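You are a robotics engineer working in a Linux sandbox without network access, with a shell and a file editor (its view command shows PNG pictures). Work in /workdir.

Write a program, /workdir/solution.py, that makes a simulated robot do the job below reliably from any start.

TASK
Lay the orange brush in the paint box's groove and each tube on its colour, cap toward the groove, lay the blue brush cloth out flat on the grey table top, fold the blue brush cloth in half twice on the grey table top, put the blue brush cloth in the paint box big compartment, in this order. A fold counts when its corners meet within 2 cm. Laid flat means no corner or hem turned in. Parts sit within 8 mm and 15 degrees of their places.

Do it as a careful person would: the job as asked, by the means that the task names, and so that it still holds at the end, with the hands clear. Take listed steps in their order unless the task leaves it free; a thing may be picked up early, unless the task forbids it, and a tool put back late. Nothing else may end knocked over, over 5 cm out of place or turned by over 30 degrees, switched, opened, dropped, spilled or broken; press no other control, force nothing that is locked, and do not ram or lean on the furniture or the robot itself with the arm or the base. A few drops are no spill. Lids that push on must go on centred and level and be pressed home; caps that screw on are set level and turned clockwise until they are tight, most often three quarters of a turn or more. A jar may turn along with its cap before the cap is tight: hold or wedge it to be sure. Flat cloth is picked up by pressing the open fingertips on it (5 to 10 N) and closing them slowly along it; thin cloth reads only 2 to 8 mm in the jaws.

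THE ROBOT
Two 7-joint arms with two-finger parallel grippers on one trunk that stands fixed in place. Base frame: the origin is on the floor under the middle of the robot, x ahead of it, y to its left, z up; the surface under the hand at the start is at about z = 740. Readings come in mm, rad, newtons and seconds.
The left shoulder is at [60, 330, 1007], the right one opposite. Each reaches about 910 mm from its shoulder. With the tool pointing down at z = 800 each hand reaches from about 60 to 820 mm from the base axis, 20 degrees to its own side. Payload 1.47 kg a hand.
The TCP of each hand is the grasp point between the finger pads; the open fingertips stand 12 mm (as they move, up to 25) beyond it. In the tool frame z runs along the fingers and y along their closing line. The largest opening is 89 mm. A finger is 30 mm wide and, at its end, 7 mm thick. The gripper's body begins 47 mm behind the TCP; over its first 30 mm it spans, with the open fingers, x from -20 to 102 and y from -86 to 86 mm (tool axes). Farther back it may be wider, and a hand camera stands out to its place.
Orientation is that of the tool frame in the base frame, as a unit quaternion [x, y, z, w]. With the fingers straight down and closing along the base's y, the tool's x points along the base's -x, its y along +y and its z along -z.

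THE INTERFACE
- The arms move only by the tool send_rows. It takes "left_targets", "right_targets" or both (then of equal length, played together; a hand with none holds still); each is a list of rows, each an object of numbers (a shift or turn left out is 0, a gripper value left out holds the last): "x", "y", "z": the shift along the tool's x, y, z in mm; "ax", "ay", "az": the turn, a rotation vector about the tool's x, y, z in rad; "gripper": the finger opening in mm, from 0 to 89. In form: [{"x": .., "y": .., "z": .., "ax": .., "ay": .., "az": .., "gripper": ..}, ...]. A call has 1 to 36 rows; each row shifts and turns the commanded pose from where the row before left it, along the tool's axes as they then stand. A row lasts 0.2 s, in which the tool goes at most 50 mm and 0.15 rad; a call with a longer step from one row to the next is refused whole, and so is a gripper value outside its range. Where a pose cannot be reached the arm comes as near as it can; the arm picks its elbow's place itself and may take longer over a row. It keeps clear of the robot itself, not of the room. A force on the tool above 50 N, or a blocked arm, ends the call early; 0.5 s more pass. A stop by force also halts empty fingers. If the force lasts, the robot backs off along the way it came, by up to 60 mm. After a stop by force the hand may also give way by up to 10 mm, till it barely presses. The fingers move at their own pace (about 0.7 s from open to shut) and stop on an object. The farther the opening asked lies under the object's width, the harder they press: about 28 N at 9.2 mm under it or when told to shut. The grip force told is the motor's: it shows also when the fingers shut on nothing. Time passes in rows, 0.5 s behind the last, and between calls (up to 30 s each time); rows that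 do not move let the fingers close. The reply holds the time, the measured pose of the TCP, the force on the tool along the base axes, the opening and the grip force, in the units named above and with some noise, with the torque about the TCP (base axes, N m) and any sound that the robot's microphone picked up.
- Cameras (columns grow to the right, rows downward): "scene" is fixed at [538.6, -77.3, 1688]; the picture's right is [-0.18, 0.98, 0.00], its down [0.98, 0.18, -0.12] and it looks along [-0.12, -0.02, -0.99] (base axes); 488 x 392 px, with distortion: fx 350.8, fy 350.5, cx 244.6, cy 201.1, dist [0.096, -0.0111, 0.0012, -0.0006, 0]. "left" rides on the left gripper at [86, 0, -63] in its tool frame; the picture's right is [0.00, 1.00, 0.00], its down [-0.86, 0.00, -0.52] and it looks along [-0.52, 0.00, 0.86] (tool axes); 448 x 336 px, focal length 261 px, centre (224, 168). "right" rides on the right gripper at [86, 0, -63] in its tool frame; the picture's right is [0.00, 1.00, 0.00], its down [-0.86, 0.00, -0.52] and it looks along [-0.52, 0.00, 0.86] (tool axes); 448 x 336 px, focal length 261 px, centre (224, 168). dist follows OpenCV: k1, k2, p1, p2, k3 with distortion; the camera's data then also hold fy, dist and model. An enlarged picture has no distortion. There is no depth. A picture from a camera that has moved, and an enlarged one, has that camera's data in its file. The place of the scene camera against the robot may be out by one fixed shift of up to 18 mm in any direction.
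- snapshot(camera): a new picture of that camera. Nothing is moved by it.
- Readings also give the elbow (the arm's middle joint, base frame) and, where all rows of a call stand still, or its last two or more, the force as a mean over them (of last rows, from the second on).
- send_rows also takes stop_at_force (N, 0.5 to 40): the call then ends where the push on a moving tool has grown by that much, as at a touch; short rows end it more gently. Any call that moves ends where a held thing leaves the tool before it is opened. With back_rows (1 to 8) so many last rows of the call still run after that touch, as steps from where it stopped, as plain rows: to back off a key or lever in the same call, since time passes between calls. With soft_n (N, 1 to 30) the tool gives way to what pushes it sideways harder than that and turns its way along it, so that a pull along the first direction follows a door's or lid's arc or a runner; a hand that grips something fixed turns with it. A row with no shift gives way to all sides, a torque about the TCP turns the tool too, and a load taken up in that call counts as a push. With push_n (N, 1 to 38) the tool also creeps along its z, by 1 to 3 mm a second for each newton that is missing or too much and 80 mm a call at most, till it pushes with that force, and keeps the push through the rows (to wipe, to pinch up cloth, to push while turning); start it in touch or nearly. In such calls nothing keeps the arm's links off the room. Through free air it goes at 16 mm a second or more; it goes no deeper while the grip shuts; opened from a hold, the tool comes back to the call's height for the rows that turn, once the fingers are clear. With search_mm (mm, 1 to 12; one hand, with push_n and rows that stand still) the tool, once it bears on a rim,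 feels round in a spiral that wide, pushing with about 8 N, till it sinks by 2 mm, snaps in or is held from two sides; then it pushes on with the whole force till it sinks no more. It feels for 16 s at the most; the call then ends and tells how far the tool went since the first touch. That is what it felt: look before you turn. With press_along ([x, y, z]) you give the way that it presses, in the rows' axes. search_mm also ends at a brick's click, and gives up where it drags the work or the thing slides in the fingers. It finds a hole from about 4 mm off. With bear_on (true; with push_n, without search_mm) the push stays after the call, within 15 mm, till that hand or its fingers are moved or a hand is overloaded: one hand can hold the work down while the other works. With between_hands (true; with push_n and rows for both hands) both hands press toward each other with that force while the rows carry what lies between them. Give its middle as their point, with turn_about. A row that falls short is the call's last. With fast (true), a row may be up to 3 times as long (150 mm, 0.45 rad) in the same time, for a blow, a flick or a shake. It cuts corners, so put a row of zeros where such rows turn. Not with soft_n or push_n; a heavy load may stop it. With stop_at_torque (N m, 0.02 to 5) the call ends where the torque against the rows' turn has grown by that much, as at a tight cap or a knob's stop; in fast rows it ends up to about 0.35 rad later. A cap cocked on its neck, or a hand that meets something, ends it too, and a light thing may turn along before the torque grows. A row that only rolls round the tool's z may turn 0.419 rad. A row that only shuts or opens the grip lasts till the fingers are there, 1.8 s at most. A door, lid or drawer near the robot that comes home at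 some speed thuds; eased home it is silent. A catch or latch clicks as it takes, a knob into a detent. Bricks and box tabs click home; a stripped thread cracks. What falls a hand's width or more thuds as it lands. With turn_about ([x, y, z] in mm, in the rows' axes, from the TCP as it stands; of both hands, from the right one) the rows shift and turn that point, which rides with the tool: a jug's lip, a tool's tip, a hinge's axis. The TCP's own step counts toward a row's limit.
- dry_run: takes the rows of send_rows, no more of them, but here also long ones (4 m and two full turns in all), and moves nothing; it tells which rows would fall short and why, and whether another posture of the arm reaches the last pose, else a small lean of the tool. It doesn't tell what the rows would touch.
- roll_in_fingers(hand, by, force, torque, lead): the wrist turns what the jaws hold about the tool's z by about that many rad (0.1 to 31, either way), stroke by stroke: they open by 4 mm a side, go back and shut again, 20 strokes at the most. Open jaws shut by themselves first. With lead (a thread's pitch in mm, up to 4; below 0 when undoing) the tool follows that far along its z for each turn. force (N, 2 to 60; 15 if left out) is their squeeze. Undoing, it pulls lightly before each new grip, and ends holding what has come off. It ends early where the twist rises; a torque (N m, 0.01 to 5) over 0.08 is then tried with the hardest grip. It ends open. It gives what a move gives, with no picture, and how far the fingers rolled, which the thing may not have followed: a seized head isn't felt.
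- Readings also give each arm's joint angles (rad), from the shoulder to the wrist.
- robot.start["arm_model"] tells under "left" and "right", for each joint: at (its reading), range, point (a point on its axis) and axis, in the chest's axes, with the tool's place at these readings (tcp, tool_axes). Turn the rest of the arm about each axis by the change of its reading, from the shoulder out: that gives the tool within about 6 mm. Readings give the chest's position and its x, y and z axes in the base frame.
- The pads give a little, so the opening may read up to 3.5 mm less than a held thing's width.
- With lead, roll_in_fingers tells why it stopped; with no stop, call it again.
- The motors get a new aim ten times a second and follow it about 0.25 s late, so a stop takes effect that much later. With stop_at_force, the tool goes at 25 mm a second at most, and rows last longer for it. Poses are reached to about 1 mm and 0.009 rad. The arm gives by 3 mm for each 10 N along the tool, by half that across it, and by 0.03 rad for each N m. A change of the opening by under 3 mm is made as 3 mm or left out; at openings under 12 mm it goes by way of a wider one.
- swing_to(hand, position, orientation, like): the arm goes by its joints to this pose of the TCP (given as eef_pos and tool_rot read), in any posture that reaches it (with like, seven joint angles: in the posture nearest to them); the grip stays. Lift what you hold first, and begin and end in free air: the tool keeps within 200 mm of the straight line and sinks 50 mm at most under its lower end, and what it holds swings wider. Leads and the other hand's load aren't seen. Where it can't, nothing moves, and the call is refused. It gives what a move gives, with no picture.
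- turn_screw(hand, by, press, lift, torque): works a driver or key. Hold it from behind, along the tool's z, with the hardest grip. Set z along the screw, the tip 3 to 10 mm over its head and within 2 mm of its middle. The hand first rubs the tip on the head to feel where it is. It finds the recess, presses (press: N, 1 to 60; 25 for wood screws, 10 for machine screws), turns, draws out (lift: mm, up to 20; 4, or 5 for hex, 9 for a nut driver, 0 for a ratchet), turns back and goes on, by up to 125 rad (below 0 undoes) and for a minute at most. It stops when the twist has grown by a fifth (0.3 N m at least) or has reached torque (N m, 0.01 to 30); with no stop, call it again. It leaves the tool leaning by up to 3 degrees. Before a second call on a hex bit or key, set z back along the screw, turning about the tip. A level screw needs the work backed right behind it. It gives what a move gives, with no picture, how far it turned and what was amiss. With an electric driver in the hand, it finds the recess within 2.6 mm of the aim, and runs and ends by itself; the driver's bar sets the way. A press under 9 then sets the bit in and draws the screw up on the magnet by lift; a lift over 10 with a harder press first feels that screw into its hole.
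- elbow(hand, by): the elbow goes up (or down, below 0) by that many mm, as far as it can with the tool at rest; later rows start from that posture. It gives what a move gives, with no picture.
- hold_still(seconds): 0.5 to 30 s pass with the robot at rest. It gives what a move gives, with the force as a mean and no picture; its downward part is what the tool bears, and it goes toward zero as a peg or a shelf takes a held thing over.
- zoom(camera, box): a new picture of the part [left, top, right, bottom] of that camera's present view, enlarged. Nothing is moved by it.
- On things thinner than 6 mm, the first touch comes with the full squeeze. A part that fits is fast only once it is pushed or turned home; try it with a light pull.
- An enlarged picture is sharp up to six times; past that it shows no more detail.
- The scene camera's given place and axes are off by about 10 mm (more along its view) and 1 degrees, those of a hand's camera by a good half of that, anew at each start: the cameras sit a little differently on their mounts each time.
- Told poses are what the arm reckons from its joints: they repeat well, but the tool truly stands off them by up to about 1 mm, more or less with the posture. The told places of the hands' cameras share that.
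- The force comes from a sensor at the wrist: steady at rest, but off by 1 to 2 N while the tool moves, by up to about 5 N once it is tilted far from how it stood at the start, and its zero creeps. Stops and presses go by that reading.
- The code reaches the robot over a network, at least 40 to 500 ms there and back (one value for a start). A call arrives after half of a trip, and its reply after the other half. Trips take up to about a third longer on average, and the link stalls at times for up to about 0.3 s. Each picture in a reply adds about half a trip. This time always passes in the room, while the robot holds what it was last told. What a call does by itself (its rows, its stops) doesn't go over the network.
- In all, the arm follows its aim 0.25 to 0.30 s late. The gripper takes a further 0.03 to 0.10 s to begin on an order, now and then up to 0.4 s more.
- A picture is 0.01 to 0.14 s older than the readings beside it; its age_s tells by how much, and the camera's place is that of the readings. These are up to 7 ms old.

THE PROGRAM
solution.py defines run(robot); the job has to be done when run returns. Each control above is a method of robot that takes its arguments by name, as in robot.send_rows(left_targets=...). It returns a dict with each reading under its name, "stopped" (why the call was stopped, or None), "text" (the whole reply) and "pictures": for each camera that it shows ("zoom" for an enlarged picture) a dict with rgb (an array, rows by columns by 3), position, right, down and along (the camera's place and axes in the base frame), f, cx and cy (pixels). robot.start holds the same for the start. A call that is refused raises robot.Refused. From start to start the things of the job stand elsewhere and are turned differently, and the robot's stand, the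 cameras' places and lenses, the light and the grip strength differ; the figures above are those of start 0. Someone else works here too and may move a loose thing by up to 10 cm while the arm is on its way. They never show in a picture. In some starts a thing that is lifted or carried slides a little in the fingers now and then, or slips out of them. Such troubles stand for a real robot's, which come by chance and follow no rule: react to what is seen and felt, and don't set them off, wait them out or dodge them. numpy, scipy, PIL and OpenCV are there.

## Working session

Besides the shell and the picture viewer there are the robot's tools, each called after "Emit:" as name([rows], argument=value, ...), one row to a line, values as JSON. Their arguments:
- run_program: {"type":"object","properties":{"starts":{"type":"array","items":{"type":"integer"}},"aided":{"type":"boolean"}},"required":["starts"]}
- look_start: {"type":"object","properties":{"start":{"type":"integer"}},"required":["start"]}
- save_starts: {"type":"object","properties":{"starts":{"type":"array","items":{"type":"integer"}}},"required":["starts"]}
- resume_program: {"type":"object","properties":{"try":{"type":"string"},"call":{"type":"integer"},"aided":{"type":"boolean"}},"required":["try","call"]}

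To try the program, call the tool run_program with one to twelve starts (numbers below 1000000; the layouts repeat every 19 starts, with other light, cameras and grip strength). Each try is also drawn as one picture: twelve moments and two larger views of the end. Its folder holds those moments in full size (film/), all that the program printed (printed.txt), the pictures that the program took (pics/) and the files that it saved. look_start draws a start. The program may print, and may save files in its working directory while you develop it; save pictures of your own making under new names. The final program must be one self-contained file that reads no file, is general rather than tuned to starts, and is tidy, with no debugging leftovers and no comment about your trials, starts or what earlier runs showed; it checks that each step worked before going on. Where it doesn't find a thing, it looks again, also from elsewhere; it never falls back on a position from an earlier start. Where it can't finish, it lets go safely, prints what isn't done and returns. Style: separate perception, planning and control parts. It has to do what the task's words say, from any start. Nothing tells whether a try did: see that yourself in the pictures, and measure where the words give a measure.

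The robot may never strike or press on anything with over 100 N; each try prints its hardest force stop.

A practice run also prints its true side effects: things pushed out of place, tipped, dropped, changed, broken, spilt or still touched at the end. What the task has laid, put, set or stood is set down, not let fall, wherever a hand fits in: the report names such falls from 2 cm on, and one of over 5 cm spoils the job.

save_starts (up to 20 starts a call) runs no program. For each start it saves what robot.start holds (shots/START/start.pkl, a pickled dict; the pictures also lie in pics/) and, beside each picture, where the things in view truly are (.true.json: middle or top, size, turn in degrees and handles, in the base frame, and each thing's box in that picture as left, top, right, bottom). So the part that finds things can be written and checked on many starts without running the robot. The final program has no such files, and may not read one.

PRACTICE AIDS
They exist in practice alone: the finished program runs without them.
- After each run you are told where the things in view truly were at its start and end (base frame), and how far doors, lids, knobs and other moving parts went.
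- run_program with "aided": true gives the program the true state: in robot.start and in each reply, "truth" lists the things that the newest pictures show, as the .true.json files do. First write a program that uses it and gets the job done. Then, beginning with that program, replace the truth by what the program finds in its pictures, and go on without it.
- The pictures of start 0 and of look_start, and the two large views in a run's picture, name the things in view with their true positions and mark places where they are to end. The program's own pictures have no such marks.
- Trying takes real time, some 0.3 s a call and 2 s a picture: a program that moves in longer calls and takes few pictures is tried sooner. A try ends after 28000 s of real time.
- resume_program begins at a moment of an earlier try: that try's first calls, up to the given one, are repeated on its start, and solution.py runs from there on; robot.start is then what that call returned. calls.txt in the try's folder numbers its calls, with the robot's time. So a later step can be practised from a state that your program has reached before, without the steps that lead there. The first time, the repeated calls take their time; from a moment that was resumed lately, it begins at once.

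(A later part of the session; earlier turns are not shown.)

```bash
cd /workdir; ls; ls dev runs | head -150; cat dev/lib1.py
```

```text
dev
pics
runs
shots
solution.py
start0
v
dev:
cl.sh
clv.py
e1.py
e10.py
e11.py
e2.py
e3.py
e4.py
e5.py
e6.py
e7.py
e8.py
e9.py
last.sh
lib0.py
lib1.py
lib2.py
lib3.py
mont.py
pk.py
starts.py
sum.sh
util.py

runs:
002_start1
003_start3
004_start0
005_start0
005_start13
005_start18
005_start8
006_start0
006_start13
006_start15
006_start18
006_start3
006_start8
007_start0
007_start13
007_start18
007_start8
008_start0
008_start13
008_start15
008_start18
008_start2
008_start3
008_start4
008_start8
009_start3
010_start0
010_start3
010_start5
011_start0
011_start3
011_start5
012_start5
013_start0
013_start1
013_start10
013_start11
013_start12
013_start15
013_start2
013_start3
013_start4
013_start6
013_start7
013_start9
014_start0
014_start1
014_start10
014_start11
014_start12
014_start13
014_start2
014_start3
014_start4
014_start6
014_start7
014_start9
import math, pickle, time
import numpy as np
import cv2
from scipy.spatial.transform import Rotation as Rot
PI = math.pi
SHOULDER = {'left': np.array([60., 330., 1007.]), 'right': np.array([60., -330., 1007.])}
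SIDE = {'left': 1, 'right': -1}
def unit(v):
    v = np.asarray(v, float); return v / (np.linalg.norm(v) + 1e-12)
def hd(a): return np.array([math.cos(a), math.sin(a)])
def ang(v): return math.atan2(v[1], v[0])
def at(xy, z): return np.array([xy[0], xy[1], z], float)
def tiltR(t): return Rot.from_rotvec([t[1], -t[0], 0]).as_matrix()
class Pose:
    def __init__(s, p, psi, tilt=(0, 0), g=None):
        s.p = np.array(p, float); s.psi = float(psi); s.tilt = np.array(tilt, float); s.g = g
    @property
    def R(s):
        c, n = math.cos(s.psi), math.sin(s.psi)
        return tiltR(s.tilt) @ np.array([[-c, -n, 0], [-n, c, 0], [0, 0, -1.0]])
    def but(s, p=None, d=(0, 0, 0), psi=None, tilt=None, g=None, z=None):
        q = (s.p if p is None else np.array(p, float)) + d
        if z is not None: q[2] = z
        return Pose(q, s.psi if psi is None else psi, s.tilt if tilt is None else tilt, g)
def reach_tilt(h, p, lim=632):
    v = np.array(p[:2]) - SHOULDER[h][:2]; r = np.linalg.norm(v)
    for t in np.arange(0, 1.0, 0.02):
        if math.hypot(r - 247 * math.sin(t) - 76 * math.cos(t), p[2] + 247 * math.cos(t) - 76 * math.sin(t) - 1007) < lim: break
    return v / r * t
def span(a, b, step, turn=0.13):
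    return max(np.linalg.norm(b.p - a.p) / step, (abs(b.psi - a.psi) + np.linalg.norm(b.tilt - a.tilt)) / turn)
def mix(a, b, u): return Pose(a.p + (b.p - a.p) * u, a.psi + (b.psi - a.psi) * u, a.tilt + (b.tilt - a.tilt) * u, b.g)
class Bot:
    def __init__(s, robot):
        s.r = robot; s.last = robot.start; s.n = 0; s.dt = 0; s.truth = robot.start.get('truth')
        s.cmd = {h: s.pose(h) for h in SIDE}
    def pos(s, h): return np.array(s.last[h + '_eef_pos'], float)
    def pose(s, h):
        R = Rot.from_quat(s.last[h + '_tool_rot']).as_matrix(); p = s.pos(h)
        tilt = unit(R[:2, 2]) * math.acos(min(1, -R[2, 2]))
        y = (tiltR(tilt).T @ R)[:, 1]; a = math.atan2(-y[0], y[1])
        g = ang(p - SHOULDER[h]) + SIDE[h] * (PI + s.last[h + '_joint angles'][6])
        return Pose(p, a + 2 * PI * round((g - a) / 2 / PI), tilt)
    def call(s, name, **kw):
        t = time.time(); r = getattr(s.r, name)(**kw)
        if 'left_eef_pos' in r: s.last = r
        s.n += 1; s.dt = time.time() - t
        return r
    def rows(s, a, poses):
        out = []
        for b in poses:
            d = a.R.T @ (b.p - a.p); w = Rot.from_matrix(a.R.T @ b.R).as_rotvec()
            row = dict(zip(('x', 'y', 'z', 'ax', 'ay', 'az'), map(float, np.r_[d, w])))
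            if b.g is not None: row['gripper'] = float(b.g)
            out.append(row); a = b
        return out
    def move(s, ways, step=45, **kw):
        ways = {h: (w if isinstance(w, list) else [w]) for h, w in ways.items()}
        cur = {h: s.cmd[h] for h in ways}; path = {h: [] for h in ways}
        for k in range(len(next(iter(ways.values())))):
            n = max(1, math.ceil(max(span(cur[h], ways[h][k], step) for h in ways) - 1e-6))
            for h in ways:
                path[h] += [mix(cur[h], ways[h][k], (i + 1) / n) for i in range(n)]; cur[h] = ways[h][k]
        rows = {h: s.rows(s.cmd[h], path[h]) for h in ways}; n = len(next(iter(rows.values())))
        size = math.ceil(n / math.ceil(n / 36))
        for k in range(0, n, size):
            r = s.call('send_rows', **{h + '_targets': v[k:k + size] for h, v in rows.items()}, **kw)
            if 'short' in r['text']: print('   SHORT', [l for l in r['text'].split('\n') if 'short' in l])
            if r['stopped']: print('   STOP', r['stopped'][:110]); break
        for h in ways:
            m = s.pose(h)
            ok = not r['stopped'] and not kw and np.linalg.norm(m.p - cur[h].p) < 2.5 and np.abs(m.R - cur[h].R).max() < 0.02
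            s.cmd[h] = cur[h].but() if ok else m
            s.say(h)
        return r
    def go(s, h, w, step=45, **kw): return s.move({h: w}, step, **kw)
    def say(s, h):
        L = s.last; m = s.pose(h)
        print(f"[{s.n}] t={L['time_s']} {h[0]} {L[h+'_eef_pos']} psi={math.degrees(m.psi):.0f} tilt={math.degrees(np.linalg.norm(m.tilt)):.0f} F={L[h+'_wrist_force']} o={L[h+'_opening']} q={np.round(L[h+'_joint angles'],1).tolist()} dt={s.dt:.0f}")
    def snap(s, cam, box=None, tag=''):
        r = s.call('zoom', camera=cam, box=box) if box is not None else s.call('snapshot', camera=cam)
        pic = r['pictures']['zoom' if box is not None else cam]
        pickle.dump(dict(pic=pic, truth=r.get('truth')), open(f'p{s.n:03d}_{cam}_{tag}.pkl', 'wb'))
        s.truth = r.get('truth')
        return pic
    def thing(s, name):
        for x in s.truth or []:
            if x['name'] == name: return x
    def cloth(s, tag='', cam='scene'):
        s.snap(cam, tag=tag); c = s.thing('blue brush cloth')
        print(f'[{s.n}] CLOTH', tag, c and {k: c[k] for k in c if k not in ('name', 'box', 'corners')}); return c
    def grip(s, hands, gs, **kw):
        r = s.call('send_rows', **{h + '_targets': [dict(gripper=float(g)) for g in gs] for h in hands}, **kw)
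        if r['stopped']: print('   STOP', r['stopped'][:110])
        for h in hands:
            if kw: s.cmd[h] = s.pose(h)
            s.say(h)
    def pinch(s, hands, w, f=7, n=8):
        s.grip(hands, [w] * 5 + list(np.linspace(w, 0, n + 1)[1:]) + [0, 0], push_n=f)
    def lift(s, hands, dz=10):
        s.move({h: s.cmd[h].but(d=(0, 0, dz)) for h in hands}, 8)
def yaw_for(h, p, psi, mod=2 * PI, near=None):
    al = ang(np.array(p[:2]) - SHOULDER[h][:2]); mid = al + SIDE[h] * PI
    c = [psi + k * mod for k in range(-6, 7) if abs(psi + k * mod - mid) < PI - 0.25] or [psi + mod * round((mid - psi) / mod)]
    return min(c, key=lambda a: abs(a - (mid if near is None else near)))
def tipz(w): return 12 + math.sqrt(55**2 - (w / 2 - 9)**2) - 42.04
def near_corners(c):
    C = np.array(c['own_corners']); o = np.argsort(C[:, 0]); n = C[o[:2]]; f = C[o[2:]]
    n = n[np.argsort(-n[:, 1])]; f = f[np.argsort(-f[:, 1])]
    return n[0], n[1], f[0], f[1]
_log = open('log.txt', 'w')
def print(*a):
    _log.write(' '.join(map(str, a)) + '\n'); _log.flush()
BOTH = ['left', 'right']
def rp(h, xy, z, psi, g=None, lim=636): return Pose(at(xy, z), psi, reach_tilt(h, at(xy, z), lim), g)
def slide_off(b):
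    c = b.thing('blue brush cloth'); NL, NR, FL, FR = near_corners(c)
    S = {}
    for h, N, F, O in (('left', NL, FL, NR), ('right', NR, FR, NL)):
        S[h] = (N + (F - N) * (685 - N[0]) / (F[0] - N[0]) + unit(O - N) * 45)[:2]
    dy = np.clip(c['centre'][1] - 60, -100, 90) - c['centre'][1]
    D = {'left': np.array([670 - NL[0], dy]), 'right': np.array([665 - NR[0], dy])}
    psi = {'left': 1.5 * PI - 0.5, 'right': -1.5 * PI + 0.9}
    psi = {'left': PI, 'right': -PI+0.4}
    b.move({h: [Pose([450, SIDE[h] * 250 + 50, 980], psi[h], g=0), rp(h, S[h], 850, psi[h])] for h in BOTH})
    b.move({h: rp(h, S[h], 769, psi[h]) for h in BOTH}, 25)
    b.grip(BOTH, [0] * 4, push_n=5)
    E = {h: rp(h, S[h] + D[h], 0, psi[h]) for h in BOTH}
    for h in BOTH:
        E[h] = rp(h, S[h] + D[h], 765, psi[h]); t = np.linalg.norm(E[h].tilt)
        E[h].p[2] = 740 + 24.3 * math.cos(t) + 15 * math.sin(t) - 1
    b.move(E, 12, push_n=5)
    b.move({h: [rp(h, E[h].p[:2] - [10, 0], 860, psi[h]), Pose([420, SIDE[h] * 400 + 50, 1000], psi[h])] for h in BOTH})
    return b.cloth('slid')
def corner_pinch(b, corners, mode, w, cu, cv, f=7, n=8, snap=True):
    P = {}
    for h, (N, u, v) in corners.items():
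        u, v = unit(u[:2]), unit(v[:2]); cl = {'u': u, 'v': v, 'd': unit(u + v)}[mode]
        xy = N[:2] + u * cu + v * cv
        psi = yaw_for(h, xy, ang(cl) - PI / 2, PI, near=SIDE[h] * 1.3 * PI)
        P[h] = rp(h, xy, 744 + tipz(w), psi, w, 644)
    b.move({h: rp(h, P[h].p[:2], 850, P[h].psi, w) for h in P}); b.move(P, 25)
    if snap: [b.snap(h, [112, 130, 336, 298]) for h in P]
    b.pinch(list(P), w, f, n)
    if snap: [b.snap(h, [112, 130, 336, 298]) for h in P]
    b.lift(list(P), 30)
    if snap: [b.snap(h, [112, 130, 336, 298]) for h in P]
    return all(b.last[h + '_opening'] > 0.5 for h in P)
def press_pose(h, xy, psi, dz=0.0, g=None):
    P = rp(h, xy, 765, psi, g); t = np.linalg.norm(P.tilt)
    P.p[2] = 740 + 24.3 * math.cos(t) + 13 * math.sin(t) + dz
    P.p[:2] -= P.R[:2, 2] * 24.3
    return P
def slide(b, tracks, psi, f=5, step=14):
    H = list(tracks)
    b.move({h: rp(h, tracks[h][0], 850, psi[h], 0) for h in H})
    b.move({h: press_pose(h, tracks[h][0], psi[h], 4) for h in H}, 25)
    b.grip(H, [0] * 4, push_n=f)
    dz = {h: b.cmd[h].p[2] - press_pose(h, tracks[h][0], psi[h]).p[2] for h in H}
    b.move({h: [press_pose(h, xy, psi[h], dz[h]) for xy in tracks[h][1:]] for h in H}, step, push_n=f)
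    b.move({h: rp(h, b.cmd[h].p[:2], 850, psi[h]) for h in H}, 30)
def park(b, psi=None):
    b.move({h: Pose([330, SIDE[h] * 480 + (0 if h == 'left' else -100), 1000], b.cmd[h].psi) for h in BOTH})
def bez(pts, n):
    pts = np.array(pts, float); k = len(pts) - 1
    return [sum(math.comb(k, i) * t**i * (1 - t)**(k - i) * pts[i] for i in range(k + 1)) for t in np.linspace(0, 1, n)]
def edge_pinch(b, pts, v, bite=40, w=60, f=7, near=None, snap=False):
    P = {}
    for h, e in pts.items():
        xy = e[:2] + v * (bite - w / 2)
        psi = yaw_for(h, xy, ang(v) - PI / 2, PI, near=(near or {'left': 1.5 * PI, 'right': -0.5 * PI})[h])
        P[h] = rp(h, xy, 745 + tipz(w), psi, w, 644)
    b.move({h: rp(h, P[h].p[:2], 860, P[h].psi, w) for h in P}); b.move(P, 25)
    b.pinch(list(P), w, f, 8)
    if snap: [b.snap(h, [112, 130, 336, 298]) for h in P]
    b.lift(list(P), 15)
    return all(b.last[h + '_opening'] > 0.5 for h in P)
def fold_over(b, ends, v, height=110, lean=0.0, w=60, zend=771, out=(0, 70), snap=True, step=16):
    H = list(ends); ways = {}
    for h in H:
        s = b.cmd[h].p[:2].copy(); e = np.array(ends[h][:2]); ways[h] = []
        for u, k in ((0.12, 0.42), (0.3, 0.85), (0.5, 1), (0.7, 0.75), (0.88, 0.3), (1, 0)):
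            xy = s + (e - s) * u; z = zend + k * height
            P = rp(h, xy, z, b.cmd[h].psi, None, 644); P.tilt = P.tilt - v * lean * u
            P.p = at(xy, z - 24.3) - P.R[:, 2] * 24.3 + [0, 0, 7 * math.sin(lean * u)]
            ways[h].append(P)
    b.move(ways, step)
    if snap: [b.snap(h) for h in H]
    b.grip(H, np.linspace(12, w, 4))
    if snap: [b.snap(h) for h in H]
    b.move({h: b.cmd[h].but(d=at(v * out[0], out[1])) for h in H}, 15)
    if snap: [b.snap(h) for h in H]
def report(c):
    C = np.array(c['own_corners']); 
    print('   dists', {f'{i}{j}': round(float(np.linalg.norm(C[i] - C[j]))) for i in range(4) for j in range(i + 1, 4)})
def fold2(b, H, pick, goal, v, bite, height=110, lean=0.0, w=50, zend=771, sweep=35, step=16, near=None, snap=False):
    """pick: hem points; goal(c) gives the points where they are to land."""
    if not edge_pinch(b, pick, v, bite, w, near=near):
        print('NOTE pinch failed'); return False
    print('NOTE openings', [b.last[h + '_opening'] for h in H])
    def way(ends, us):
        ways = {}
        for h in H:
            ways[h] = []
            for u, k in us:
                xy = S[h] + (ends[h] - v * bite - S[h]) * u; z = zend + k * height
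                P = rp(h, xy, z, b.cmd[h].psi, None, 644); P.tilt = P.tilt - v * lean * u
                P.p = at(xy, z - 24.3) - P.R[:, 2] * 24.3 + [0, 0, 7 * math.sin(lean * u)]
                ways[h].append(P)
        return ways
    S = {h: b.cmd[h].p[:2].copy() for h in H}
    b.move(way(goal(b.cloth('held')), ((0.12, 0.42), (0.3, 0.85), (0.5, 1), (0.75, 0.65))), step)
    if snap: [b.snap(h) for h in H]
    b.move(way(goal(b.cloth('mid')), ((0.9, 0.25), (1, 0))), step)
    b.move({h: [b.cmd[h].but(d=at(v * 3, 0), g=14), b.cmd[h].but(d=at(v * 12, 0), g=30), b.cmd[h].but(d=at(v * 22, 1), g=45), b.cmd[h].but(d=at(v * (22 + sweep * 0.5), 4)), b.cmd[h].but(d=at(v * (22 + sweep), 25)), b.cmd[h].but(d=at(v * (22 + sweep), 90))] for h in H}, 12)
    return True
def own(c): return np.array(c['own_corners'])[:, :2]
def lay_flat(b):
    y0 = b.thing('paint box big compartment')['top'][1]; yc = y0 - 320
    c = slide_off(b); NL, NR, FL, FR = near_corners(c)
    u = unit(NR - NL)[:2]; v = np.array([-u[1], u[0]])
    L, R = NL[:2] + 22 * u + 20 * v, NR[:2] - 22 * u + 20 * v; m = (L + R) / 2; half = np.linalg.norm(L - R) / 2
    mid = bez([m, [m[0], yc - 10], [m[0], yc - 10], [m[0] - 60, yc]], 5) + [np.array([300, yc])]
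    a0 = ang(-u); n = len(mid)
    side = [hd(a0 + (PI / 2 - a0) * k / (n - 1)) * (half + (129 - half) * k / (n - 1)) for k in range(n)]
    slide(b, {'left': [p + s for p, s in zip(mid, side)], 'right': [p - s for p, s in zip(mid, side)]}, {'left': 1.5 * PI-0.5, 'right': -0.5 * PI}, step=20)
    return y0, b.cloth('flat')
def first_fold(b, c, bite):
    C = own(c); iNL, iNR, iFL, iFR = [int(np.argmin(np.linalg.norm(C - p[:2], axis=1))) for p in near_corners(c)]
    u = unit(C[iNR] - C[iNL]); v = unit(C[iFL] + C[iFR] - C[iNL] - C[iNR])
    def goal(c):
        C = own(c); u2 = unit(C[iFR] - C[iFL]); half = np.linalg.norm((b.pos('left') - b.pos('right'))[:2]) / 2; m = (C[iFL] + C[iFR]) / 2
        return {'left': m - u2 * half, 'right': m + u2 * half}
    ok = fold2(b, BOTH, {'left': C[iNL] + 18 * u, 'right': C[iNR] - 18 * u}, goal, v, bite, w=bite + 9, snap=True)
    return ok, [iNL, iFL], [iNR, iFR], v
```

```bash
cd /workdir; cat dev/lib2.py dev/lib3.py
```

```text
ORDER = ['black', 'blue', 'green', 'red', 'yellow', 'white']
def parts(b, tag):
    b.snap('left', tag=tag)
    print('PART', tag, [(t['name'].split()[0], t['centre'], t['yaw'], t['tilt']) for t in b.truth if ('tube' in t['name'] or t['name'] in ('orange brush', 'paint box')) and tag.split('_')[0] in t['name'] or t['name'] == 'paint box'])
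def calib(b, y0):
    b.move({'left': Pose([367, y0, 930], PI), 'right': Pose([330, -480, 1000], b.cmd['right'].psi)})
    b.snap('left', tag='cal')
    b.go('left', Pose([357, y0 + 50, 950], 1.5 * PI)); b.snap('left', tag='cal')
    b.go('left', Pose([357, y0 - 50, 950], 0.5 * PI)); b.snap('left', tag='cal')
    b.move({'left': Pose([300, 560, 1000], 0.75 * PI), 'right': Pose([347, y0 - 40, 950], 0)}); b.snap('right', tag='cal')
    b.go('right', Pose([367, y0 - 40, 950], -PI)); b.snap('right', tag='cal')
    b.go('right', Pose([330, -560, 1000], -PI + 0.4))
    b.snap('scene', tag='cal')
def zbox(pic, P, half):
    d = np.array(P) - pic['position']; z = d @ pic['along']; u = pic['cx'] + pic['f'] * (d @ pic['right']) / z; v = pic['cy'] + pic['f'] * (d @ pic['down']) / z
    H, W = pic['rgb'].shape[:2]; r = half * pic['f'] / z; w = r * W / H
    u = min(max(u, w), W - w); v = min(max(v, r), H - r)
    return [int(u - w), int(v - r), int(u + w), int(v + r)]
def szoom(b, P, half, tag):
    b.snap('scene', zbox(b.r.start['pictures']['scene'], P, half), tag=tag)
def do_brush(b, y0):
    h = 'left'
    for k in range(4):
        b.snap('scene', tag='next'); t = b.thing('orange brush'); c = np.array(t['centre']); a = math.radians(t['yaw'])
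        if abs(c[0] - 399) < 8 and abs(c[1] - y0) < 8: return
        G = Pose(at(c, 749.5 + tipz(12)), yaw_for(h, c, a, PI, near=1.5 * PI))
        b.go(h, G.but(z=900, g=89)); parts(b, 'brush_over'); t = b.thing('orange brush'); c2 = np.array(t['centre'])
        if np.linalg.norm(c - c2) > 3: print('NOTE brush moved', c, c2); continue
        G.p[0] = min(G.p[0], 586.2)
        b.go(h, G.but(z=786, g=20)); r = b.go(h, G, 3, stop_at_force=4)
        if r['stopped']: b.go(h, G.but(z=830)); continue
        b.grip([h], [12, 3, 3]); b.go(h, G.but(d=(0, 0, 32)), 15); parts(b, 'brush_held')
        P = Pose([399, y0, 755.5 + tipz(12)], 1.5 * PI)
        r = b.go(h, P.but(z=G.p[2] + 32), 30)
        if r['stopped']: b.go(h, b.cmd[h].but(z=900, g=89)); continue
        parts(b, 'brush_above'); b.go(h, P, 10); b.grip([h], [18, 18]); b.go(h, [P.but(z=820), P.but(z=900, g=89)], 30); parts(b, 'brush_done')
def do_tubes(b, y0):
    h = 'left'
    for k in (0, 5, 1, 4, 2, 3):
      for n in range(4):
        name = ORDER[k]; b.snap('scene', tag='next'); t = b.thing(name + ' small tube')
        if t is None:
            b.go(h, Pose([480, y0, 980], PI, g=89)); b.snap(h, tag='search'); t = b.thing(name + ' small tube')
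        c = np.array(t['centre']); a = math.radians(t['yaw']); off = 16; ys = y0 + (k - 2.5) * 43.5
        if math.hypot(c[0] - 325, c[1] - ys) < 7: break
        G = Pose(at(c[:2] + hd(a) * off, c[2] - 2 + tipz(27)), yaw_for(h, c, a + PI))
        b.go(h, G.but(z=870, g=89)); parts(b, name + '_over'); c2 = np.array(b.thing(name + ' small tube')['centre'])
        if np.linalg.norm(c - c2) > 3: print('NOTE moved', name, c, c2); continue
        b.go(h, [G.but(z=815, g=39), G.but(z=800), G], 25); b.grip([h], [30, 18, 18]); r = b.go(h, G.but(d=(0, 0, 32)), 15); w = b.last['left_opening']
        dy = {0: 5, 5: -5}.get(k, 0)
        P = Pose([325 + off, ys + dy, (759.5 if dy else 755.5) + tipz(27)], PI + dy / (53 + off))
        if not r['stopped']: r = b.go(h, P.but(z=G.p[2] + 32), 30)
        if r['stopped']: b.go(h, b.cmd[h].but(z=900, g=39)); b.grip([h], [89]); parts(b, name + '_lost'); continue
        parts(b, name + '_above'); b.go(h, P, 10); b.grip([h], [w + 4] * 2); b.go(h, [P.but(z=820), Pose([335, P.p[1], 870], PI, g=89)], 30); parts(b, name + '_done')
        c = np.array(b.thing(name + ' small tube')['centre'])
        if math.hypot(c[0] - 325, c[1] - ys) < 7: break
def lay_flat2(b, y0):
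    yc = y0 - 320; c = b.cloth('before'); NL, NR, FL, FR = near_corners(c)
    u = unit(NR - NL)[:2]; v = np.array([-u[1], u[0]])
    L, R = NL[:2] + 22 * u + 20 * v, NR[:2] - 22 * u + 20 * v; m = (L + R) / 2; half = np.linalg.norm(L - R) / 2
    mid = bez([m, [m[0], yc - 10], [m[0], yc - 10], [m[0] - 60, yc]], 5) + [np.array([300, yc])]
    a0 = ang(-u); n = len(mid)
    side = [hd(a0 + (PI / 2 - a0) * k / (n - 1)) * (half + (129 - half) * k / (n - 1)) for k in range(n)]
    slide(b, {'left': [p + s for p, s in zip(mid, side)], 'right': [p - s for p, s in zip(mid, side)]}, {'left': 1.5 * PI-0.5, 'right': -0.5 * PI}, step=20)
    return b.cloth('flat')
def pinch3(b, pts, v, bite, w, near, still=0.0, drop=0.0, f=7, layers=1, n=8):
    P = {}
    for h, e in pts.items():
        xy = e[:2] + v * (bite - w / 2)
        psi = yaw_for(h, xy, ang(v) - PI / 2, PI, near=near[h])
        P[h] = rp(h, xy, 743 + 2 * layers + tipz(w), psi, w, 644); t = v * drop / (w + 7); P[h].tilt = P[h].tilt + t; P[h].p[:2] -= t * 24
    b.move({h: rp(h, P[h].p[:2], 860, P[h].psi, w) for h in P}); b.move(P, 25)
    T = {}
    for h in P:
        gs = [w] * 5 + list(np.linspace(w, 0, n + 1)[1:]) + [0, 0]; rows = []; last = w
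        for g in gs:
            ge = max(g, 3 * layers); d = P[h].R.T @ at(v * (last - ge) / 2 * still, 0); last = ge
            rows.append(dict(x=float(d[0]), y=float(d[1]), z=float(d[2]), gripper=float(g)))
        T[h + '_targets'] = rows
    r = b.call('send_rows', **T, push_n=f)
    if r['stopped']: print('   STOP', r['stopped'][:110])
    for h in P: b.cmd[h] = b.pose(h); b.say(h)
    b.lift(list(P), 15)
    print('NOTE openings', [b.last[h + '_opening'] for h in P])
    return all(b.last[h + '_opening'] > 0.5 for h in P)
def release(b, H, v, low=0.0, sweep=35, wide=45):
    def W(h, d, dz, g=None): return rp(h, b.cmd[h].p[:2] + v * d, b.cmd[h].p[2] + dz, b.cmd[h].psi, g, 644)
    b.move({h: [W(h, 3, 0, wide * 0.31), W(h, 12, 0, wide * 0.67), W(h, 22, 1 - low, wide), W(h, 22 + sweep * 0.5, 4 - 2 * low), W(h, 22 + sweep, 25), W(h, 22 + sweep * 0.5, 90)] for h in H}, 12)
def fold3(b, H, goal, v, bite, height, zend, low=0.0, step=16, wide=45):
    def way(ends, us):
        return {h: [rp(h, S[h] + (ends[h] - v * bite - S[h]) * u, zend + k * height, b.cmd[h].psi, None, 644) for u, k in us] for h in H}
    S = {h: b.cmd[h].p[:2].copy() for h in H}
    b.move(way(goal(b.cloth('held')), ((0.12, 0.42), (0.3, 0.85), (0.5, 1), (0.75, 0.65))), step)
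    [b.snap(h, tag='mid') for h in H]
    b.move(way(goal(b.cloth('mid')), ((0.9, 0.25), (1, 0))), step)
    [b.snap(h, tag='end') for h in H]
    release(b, H, v, low, wide=wide)
def rel(c):
    C = np.array(c['own_corners']); k = np.argmin(C[:, 2] + 0.001 * -C[:, 1])
    print('   dists', {f'{i}{j}': (round(float(np.linalg.norm((C[i] - C[j])[:2]))), round(float(np.linalg.norm(C[i] - C[j])))) for i in range(4) for j in range(i + 1, 4) if np.linalg.norm(C[i] - C[j]) < 100})
def corner_views(b, P, tag):
    b.move({h: rp(h, p[:2] - b.cmd[h].R[:2, 0] * 20, 850, b.cmd[h].psi, 89) for h, p in P.items()})
    for h in P: b.snap(h, [112, 60, 336, 228], tag=tag)
def tipP(h, xy, ztip, psi, w, extra=np.zeros(2), g=None):
    """pose whose lowest fingertip edge is at ztip and whose tips' middle is over xy"""
    P = rp(h, xy, ztip + 24, psi, g, 644); P.tilt = P.tilt + extra; R = P.R; L = tipz(w)
    P.p = at(xy, ztip + abs(R[2, 1]) * (w / 2 + 7) + abs(R[2, 0]) * 15) - R[:, 2] * L
    return P
def pinch4(b, h, e, v, bite, w, near, still=0.0, drop=0.0, f=7, top=8, n=8, wmin=24, gend=0):
    c0 = e[:2] + v * (bite - w / 2); psi = yaw_for(h, c0, ang(v) - PI / 2, PI, near=near)
    def P(g, z=0):
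        ge = max(g, 6); return tipP(h, c0 + v * (w - ge) / 2 * still, 740 + max(0, top - drop) + z, psi, w, v * math.asin(drop / (max(g, wmin) + 7)), g)
    b.go(h, P(w, 3).but(z=860, g=w)); b.go(h, P(w, 3), 25)
    b.grip([h], [w] * 5, push_n=f); L = b.last
    print('NOTE touch z', round(L[h + '_eef_pos'][2] - P(w).p[2], 1), 'F', L[h + '_wrist_force'], 'lever', round(float(1000 * np.dot(np.cross([0, 0, 1], at(v, 0)), L[h + '_ft_torque']) / -L[h + '_wrist_force'][2]), 1))
    ps = [P(g) for g in [w] + list(np.linspace(w, gend, n + 1)[1:]) + [gend, gend]]
    for p in ps: p.p[2] = ps[0].p[2]
    r = b.call('send_rows', **{h + '_targets': b.rows(P(w), ps)}, push_n=f)
    if r['stopped']: print('   STOP', r['stopped'][:110])
    b.cmd[h] = b.pose(h); b.say(h); b.lift([h], 15)
    print('NOTE openings', b.last[h + '_opening'])
    return b.last[h + '_opening'] > 0.5
def fold4(b, h, goal, v, short, height, zend, lean, over=0, step=16):
    S = b.cmd[h].p[:2].copy(); psi = b.cmd[h].psi
    def way(E, ths):
        out = []
        for th in ths:
            u = (1 - math.cos(math.radians(th))) / 2
            out.append(tipP(h, S + (E - v * short - S) * u + v * over * (1 if th == 155 else 0), zend - 24.3 + height * math.sin(math.radians(th)), psi, 6, -v * lean * u))
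        return out
    b.go(h, way(goal(b.cloth('held')), (25, 50, 70, 90)), step); b.snap('left', tag='side')
    b.go(h, way(goal(b.cloth('top')), (110, 130)), step); b.snap(h, tag='mid'); b.snap('left', tag='side')
    b.go(h, way(goal(b.cloth('mid')), (155, 180)), step); b.snap(h, tag='end'); b.snap('left', tag='side')
    c = b.cmd[h]; tip = c.p + c.R[:, 2] * 24.3; z = zend - 24.3
    b.go(h, [tipP(h, tip[:2] + v * d, z + dz, psi, g, -v * lean * k, g) for d, dz, g, k in ((3, 0, 14, 1), (12, 1, 30, 0.8), (22, 2, 45, 0.6), (40, 4, 45, 0.4), (57, 28, 45, 0.2), (40, 90, 45, 0))], 12)
def to_fold1(b, y0):
    slide_off(b); c = lay_flat2(b, y0)
    C = own(c); iNL, iNR, iFL, iFR = [int(np.argmin(np.linalg.norm(C - p[:2], axis=1))) for p in near_corners(c)]
    u = unit(C[iNR] - C[iNL]); v = unit(C[iFL] + C[iFR] - C[iNL] - C[iNR]); bite = 40
    def goal(c):
        C = own(c); u2 = unit(C[iFR] - C[iFL]); half = np.linalg.norm((b.pos('left') - b.pos('right'))[:2]) / 2; m = (C[iFL] + C[iFR]) / 2
        return {'left': m - u2 * half, 'right': m + u2 * half}
    pinch3(b, {'left': C[iNL] + 18 * u, 'right': C[iNR] - 18 * u}, v, bite, bite + 9, {'left': 1.5 * PI, 'right': -0.5 * PI}, 0)
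    fold3(b, BOTH, goal, v, bite - 3, 110, 771, 1.0)
    c = b.cloth('fold1'); rel(c)
    return c, [iNL, iFL], [iNR, iFR]
```

```bash
cd /workdir; cat dev/e10.py; echo ------; cat dev/e11.py; echo -----; cat dev/util.py dev/mont.py dev/sum.sh dev/pk.py dev/starts.py dev/cl.sh
```

```text
#          f1 still, low, pat | f2 off, still | carry off, still, drop, bite, w
VAR = {0: (0, 0, 0, 80, 0, 89, 0, 0, 44, 58), 1: (1, 0, 1, 80, 1, 89, 1, 0, 44, 58), 2: (0, 1.5, 0, 65, 0, 89, 1, 5, 44, 58), 3: (1, 1.5, 0, 65, 1, 60, 1, 5, 44, 58),
       4: (0, 0, 1, 80, 1, 60, 0, 0, 44, 58), 6: (1, 0, 0, 80, 0, 89, 0, 5, 55, 70), 7: (0, 1.5, 1, 65, 1, 60, 1, 0, 55, 70), 9: (1, 1.5, 1, 65, 0, 75, 0, 0, 95, 85),
       10: (0, 0, 0, 80, 1, 75, 1, 5, 55, 70), 11: (1, 0, 1, 80, 0, 40, 1, 5, 44, 58), 12: (0, 1.5, 0, 65, 1, 75, 0.5, 3, 50, 62), 15: (1, 1.5, 0, 80, 1, 75, 0, 0, 70, 85)}
def run(robot):
    b = Bot(robot); h = 'left'
    st1, low, pat, off2, st2, offc, stc, drop, bitec, wc = var = VAR[STARTS[int(b.pos('left')[0] * 10)]]; print('NOTE', var)
    y0 = b.thing('paint box')['centre'][1]
    calib(b, y0)
    szoom(b, [438, y0, 746], 230, 'box'); szoom(b, [700, y0, 746], 280, 'cloth'); b.snap('scene', tag='cloth')
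    slide_off(b)
    b.move({'left': Pose([300, 560, 1000], PI), 'right': Pose([330, -560, 1000], b.cmd['right'].psi)})
    szoom(b, [438, y0, 746], 230, 'parts')
    b.go(h, Pose([500, y0, 960], PI, g=89)); b.snap(h, tag='parts')
    do_brush(b, y0); do_tubes(b, y0)
    b.go(h, Pose([367, y0, 930], PI)); b.snap(h, tag='all')
    b.go(h, Pose([300, 560, 1000], PI)); szoom(b, [438, y0, 746], 230, 'all')
    lay_flat2(b, y0); park(b); szoom(b, [460, y0 - 320, 741], 260, 'flat'); c = b.cloth('flat')
    C = own(c); iNL, iNR, iFL, iFR = [int(np.argmin(np.linalg.norm(C - p[:2], axis=1))) for p in near_corners(c)]
    u = unit(C[iNR] - C[iNL]); v = unit(C[iFL] + C[iFR] - C[iNL] - C[iNR]); bite = 40
    def goal(c):
        C = own(c); u2 = unit(C[iFR] - C[iFL]); half = np.linalg.norm((b.pos('left') - b.pos('right'))[:2]) / 2; m = (C[iFL] + C[iFR]) / 2
        return {'left': m - u2 * half, 'right': m + u2 * half}
    if not pinch3(b, {'left': C[iNL] + 18 * u, 'right': C[iNR] - 18 * u}, v, bite, bite + 9, {'left': 1.5 * PI, 'right': -0.5 * PI}, st1): return
    fold3(b, BOTH, goal, v, bite - 3, 110, 771, low)
    c = b.cloth('fold1'); rel(c); C = own(c)
    if pat:
        P = {'left': C[iNL] + 10 * u - 4 * v, 'right': C[iNR] - 10 * u - 4 * v}
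        b.move({h: [rp(h, P[h] - v * 35, 800, b.cmd[h].psi, 0, 644), rp(h, P[h] - v * 35, 772, b.cmd[h].psi, 0, 644), rp(h, P[h], 769, b.cmd[h].psi, 0, 644)] for h in BOTH}, 15); b.grip(BOTH, [0] * 4, push_n=4); b.lift(BOTH, 20)
        c = b.cloth('pat'); rel(c); C = own(c)
    corner_views(b, {'left': C[iFL], 'right': C[iFR]}, 'c1')
    park(b); szoom(b, [530, y0 - 320, 741], 180, 'fold1'); c = b.cloth('fold1'); C = own(c)
    iL, iR = [iNL, iFL], [iNR, iFR]
    L, R = C[iL].mean(0), C[iR].mean(0); u = unit(L - R); v = np.array([u[1], -u[0]])
    if not pinch3(b, {'right': R - v * off2}, u, 44, 56, {'right': -PI}, st2, layers=2): return
    fold3(b, ['right'], lambda c: {'right': own(c)[iL].mean(0) - v * off2}, u, 44, 90, 774, low)
    c = b.cloth('fold2'); rel(c); L = own(c).mean(0)
    corner_views(b, {'right': L}, 'c2')
    park(b); szoom(b, [530, y0 - 260, 741], 130, 'fold2'); c = b.cloth('fold2'); L = own(c).mean(0)
    if not pinch3(b, {h: L - v * offc}, -u, bitec, wc, {h: PI}, stc, drop, layers=4): return
    c = b.cloth('lifted', h); S = b.cmd[h].p[:2].copy(); E = np.array([601 - offc, y0 + 75 - min(bitec, 55)])
    b.go(h, [Pose([E[0], S[1] + 15, 812], PI), Pose([E[0], E[1] - 30, 812], PI)], 14); b.cloth('dragged', h)
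    b.go(h, Pose(at(E, 784), PI), 14); release(b, [h], np.array([0, 1.]), wide=55, sweep=20)
    c = b.cloth('in', h); rel(c); corner_views(b, {h: own(c).mean(0)}, 'c3')
    park(b); szoom(b, [512, y0, 741], 150, 'in'); b.cloth('in')
------
#      off, H, still, lean, bite
VAR = {0: (88, 90, 0, 0, 44), 1: (98, 90, 0, 0, 44), 2: (88, 125, 0, 0, 44), 3: (98, 125, 0, 0, 44), 4: (88, 125, 1, 0, 44), 6: (98, 90, 1, 0, 44),
       7: (88, 125, 0, 0.6, 44), 9: (98, 110, 0, 0.6, 44), 10: (92, 110, 1, 0.6, 44), 11: (92, 110, 0, 0, 36), 12: (92, 110, 0, 0.6, 36), 13: (92, 110, 1, 0, 36)}
#      bite, w, still, drop
CAR = [(45, 60, 1, 8), (45, 60, 0, 8), (36, 50, 1, 9), (70, 85, 0, 0), (55, 70, 0.5, 7), (45, 60, 0, 10)]
def run(robot):
    b = Bot(robot); st = STARTS[int(b.pos('left')[0] * 10)]; k = list(VAR).index(st)
    off, H, still, lean, bite = VAR[st]; print('NOTE', VAR[st])
    y0 = b.thing('paint box big compartment')['top'][1]
    c, iL, iR = to_fold1(b, y0); C = own(c)
    L, R = C[iL].mean(0), C[iR].mean(0); u = unit(L - R); v = np.array([u[1], -u[0]])
    b.move({'left': Pose([330, y0 - 230, 900], 2 * PI - 1.2, g=89), 'right': b.cmd['right'].but(z=900)})
    if not pinch4(b, 'right', R - v * off, u, bite, bite + 12, -PI, still, top=4): return
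    fold4(b, 'right', lambda c: own(c)[iL].mean(0) - v * off, u, bite - 4, H, 774, lean)
    park(b); szoom(b, [530, y0 - 260, 741], 150, 'fold2'); c = b.cloth('fold2'); rel(c); h = 'left'
    for var in (CAR[k % 6], CAR[(k + 3 + k // 6) % 6]):
        print('NOTE', var); bite, w, still, drop = var; C = own(c); e = C[np.argmax(C[:, 1])] * [0, 1] + C.mean(0) * [1, 0] - v * 85
        pinch4(b, h, e, -u, bite, w, PI, still, drop); S = b.cmd[h].p[:2].copy()
        b.go(h, Pose(at(S, 822), PI), 14); b.cloth('lifted', h)
        b.go(h, Pose(at(e - u * (bite - 8), 780), PI), 14); release(b, [h], u, wide=50, sweep=10)
        park(b); szoom(b, [530, y0 - 260, 741], 150, 'back'); c = b.cloth('back'); rel(c)
-----
import numpy as np, cv2, json, pickle
from PIL import Image
def load(path):
    if path.endswith('.pkl'): return pickle.load(open(path,'rb'))['pic']
    d=json.load(open(path[:-4]+'.json')); d={k:(np.array(v) if isinstance(v,list) else v) for k,v in d.items()}
    d['rgb']=np.array(Image.open(path).convert('RGB')); return d
def proj(p,P):
    d=np.asarray(P,float)-p['position']; z=d@p['along']; x=d@p['right']/z; y=d@p['down']/z
    if 'dist' in p:
        k1,k2,p1,p2,k3=p['dist']; r=x*x+y*y; k=1+r*(k1+r*(k2+r*k3))
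        x,y=x*k+2*p1*x*y+p2*(r+2*x*x), y*k+p1*(r+2*y*y)+2*p2*x*y
    return np.stack([p['cx']+p['f']*x,p['cy']+p.get('fy',p['f'])*y],-1)
def ortho(p,x0,x1,y0,y1,z,res=1.0,grid=50):
    # picture: up = +x, left = +y
    xs=np.arange(x1,x0,-res); ys=np.arange(y1,y0,-res)
    P=np.stack(np.broadcast_arrays(xs[:,None],ys[None,:],z),-1)
    uv=proj(p,P).astype(np.float32)-0.5
    im=cv2.remap(p['rgb'],uv[...,0],uv[...,1],cv2.INTER_CUBIC)
    if grid:
        for x in range(int(np.ceil(x0/grid))*grid,int(x1),grid):
            r=int(round((x1-x)/res)); cv2.line(im,(0,r),(8,r),(255,0,255),1); cv2.putText(im,str(x),(9,r+4),0,0.35,(255,0,255))
            for y in range(int(np.ceil(y0/grid))*grid,int(y1),grid):
                cv2.circle(im,(int(round((y1-y)/res)),r),1,(255,0,255),-1)
        for y in range(int(np.ceil(y0/grid))*grid,int(y1),grid):
            c=int(round((y1-y)/res)); cv2.line(im,(c,0),(c,8),(255,0,255),1); cv2.putText(im,str(y),(c-10,20),0,0.35,(255,0,255))
    return im
def save(im,f): Image.fromarray(im).save(f)
import sys, glob
from PIL import Image, ImageDraw
def mont(files, out, cols=3, scale=1.0):
    ims=[Image.open(f).convert('RGB') for f in files]
    w=int(max(i.width for i in ims)*scale); h=int(max(i.height for i in ims)*scale)
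    rows=(len(ims)+cols-1)//cols
    W=Image.new('RGB',(w*cols,h*rows))
    for k,(i,f) in enumerate(zip(ims,files)):
        i=i.resize((int(i.width*scale),int(i.height*scale)),Image.LANCZOS)
        ImageDraw.Draw(i).text((3,3),f.split('/')[-1],fill=(255,0,255))
        W.paste(i,((k%cols)*w,(k//cols)*h))
    W.save(out)
if __name__=='__main__':
    mont(sys.argv[4:], sys.argv[1], int(sys.argv[2]), float(sys.argv[3]))
#!/bin/bash
# usage: sum.sh runprefix  'drop-regex'
for d in $(ls -d runs/$1_start* | sort -t t -k3 -n); do echo "== $d"; dev/cl.sh $d | grep -vE "${2:-XXXX}" | sed -E "s/'top_z': //; s/'lies_open'://; s/'//g; s/ //g; s/CLOTH//; s/NOTE//" | cut -c1-120; done
import sys,glob; sys.path.insert(0,'dev')
from util import *
ims=[]; pre,tag,cols,half,res=sys.argv[1],sys.argv[2],int(sys.argv[3]),int(sys.argv[4]),float(sys.argv[5])
for d in sorted(glob.glob(f'runs/{pre}_start*'),key=lambda d:int(d.split('start')[1])):
    fs=sorted(glob.glob(d+f'/p*scene_{tag}.pkl'))
    for a,b in zip(fs[-2::-2][::-1],fs[::-2][::-1]):
        D=pickle.load(open(a,'rb')); c=[t for t in pickle.load(open(b,'rb'))['truth'] if t['name']=='blue brush cloth'][0]['centre']
        im=ortho(D['pic'],c[0]-half,c[0]+half,c[1]-half,c[1]+half,745,res,0); cv2.putText(im,d.split('start')[1],(3,12),0,0.45,(255,0,255)); ims.append(im)
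h=min(i.shape[0] for i in ims); w=min(i.shape[1] for i in ims); ims=[i[:h,:w] for i in ims]
while len(ims)%cols: ims.append(ims[0]*0)
save(np.vstack([np.hstack(ims[i:i+cols]) for i in range(0,len(ims),cols)]),'v/a.png')
STARTS = {4222: 0, 4641: 1, 4092: 2, 3847: 3, 5315: 4, 3720: 5, 4392: 6, 4027: 7, 5012: 8, 4807: 9, 5561: 10, 2923: 11, 3705: 12, 3765: 13, 3990: 14, 4620: 15, 5082: 16, 3895: 17, 4193: 18}
#!/bin/bash
# cloth summary of a log
grep -E 'SHORT|STOP|CLOTH|dists|NOTE' $1/log.txt | sed -E "s/'centre': \[[^]]*\], //; s/\.0//g; s/'own_corners': //; s/, /,/g" | cut -c1-170
```

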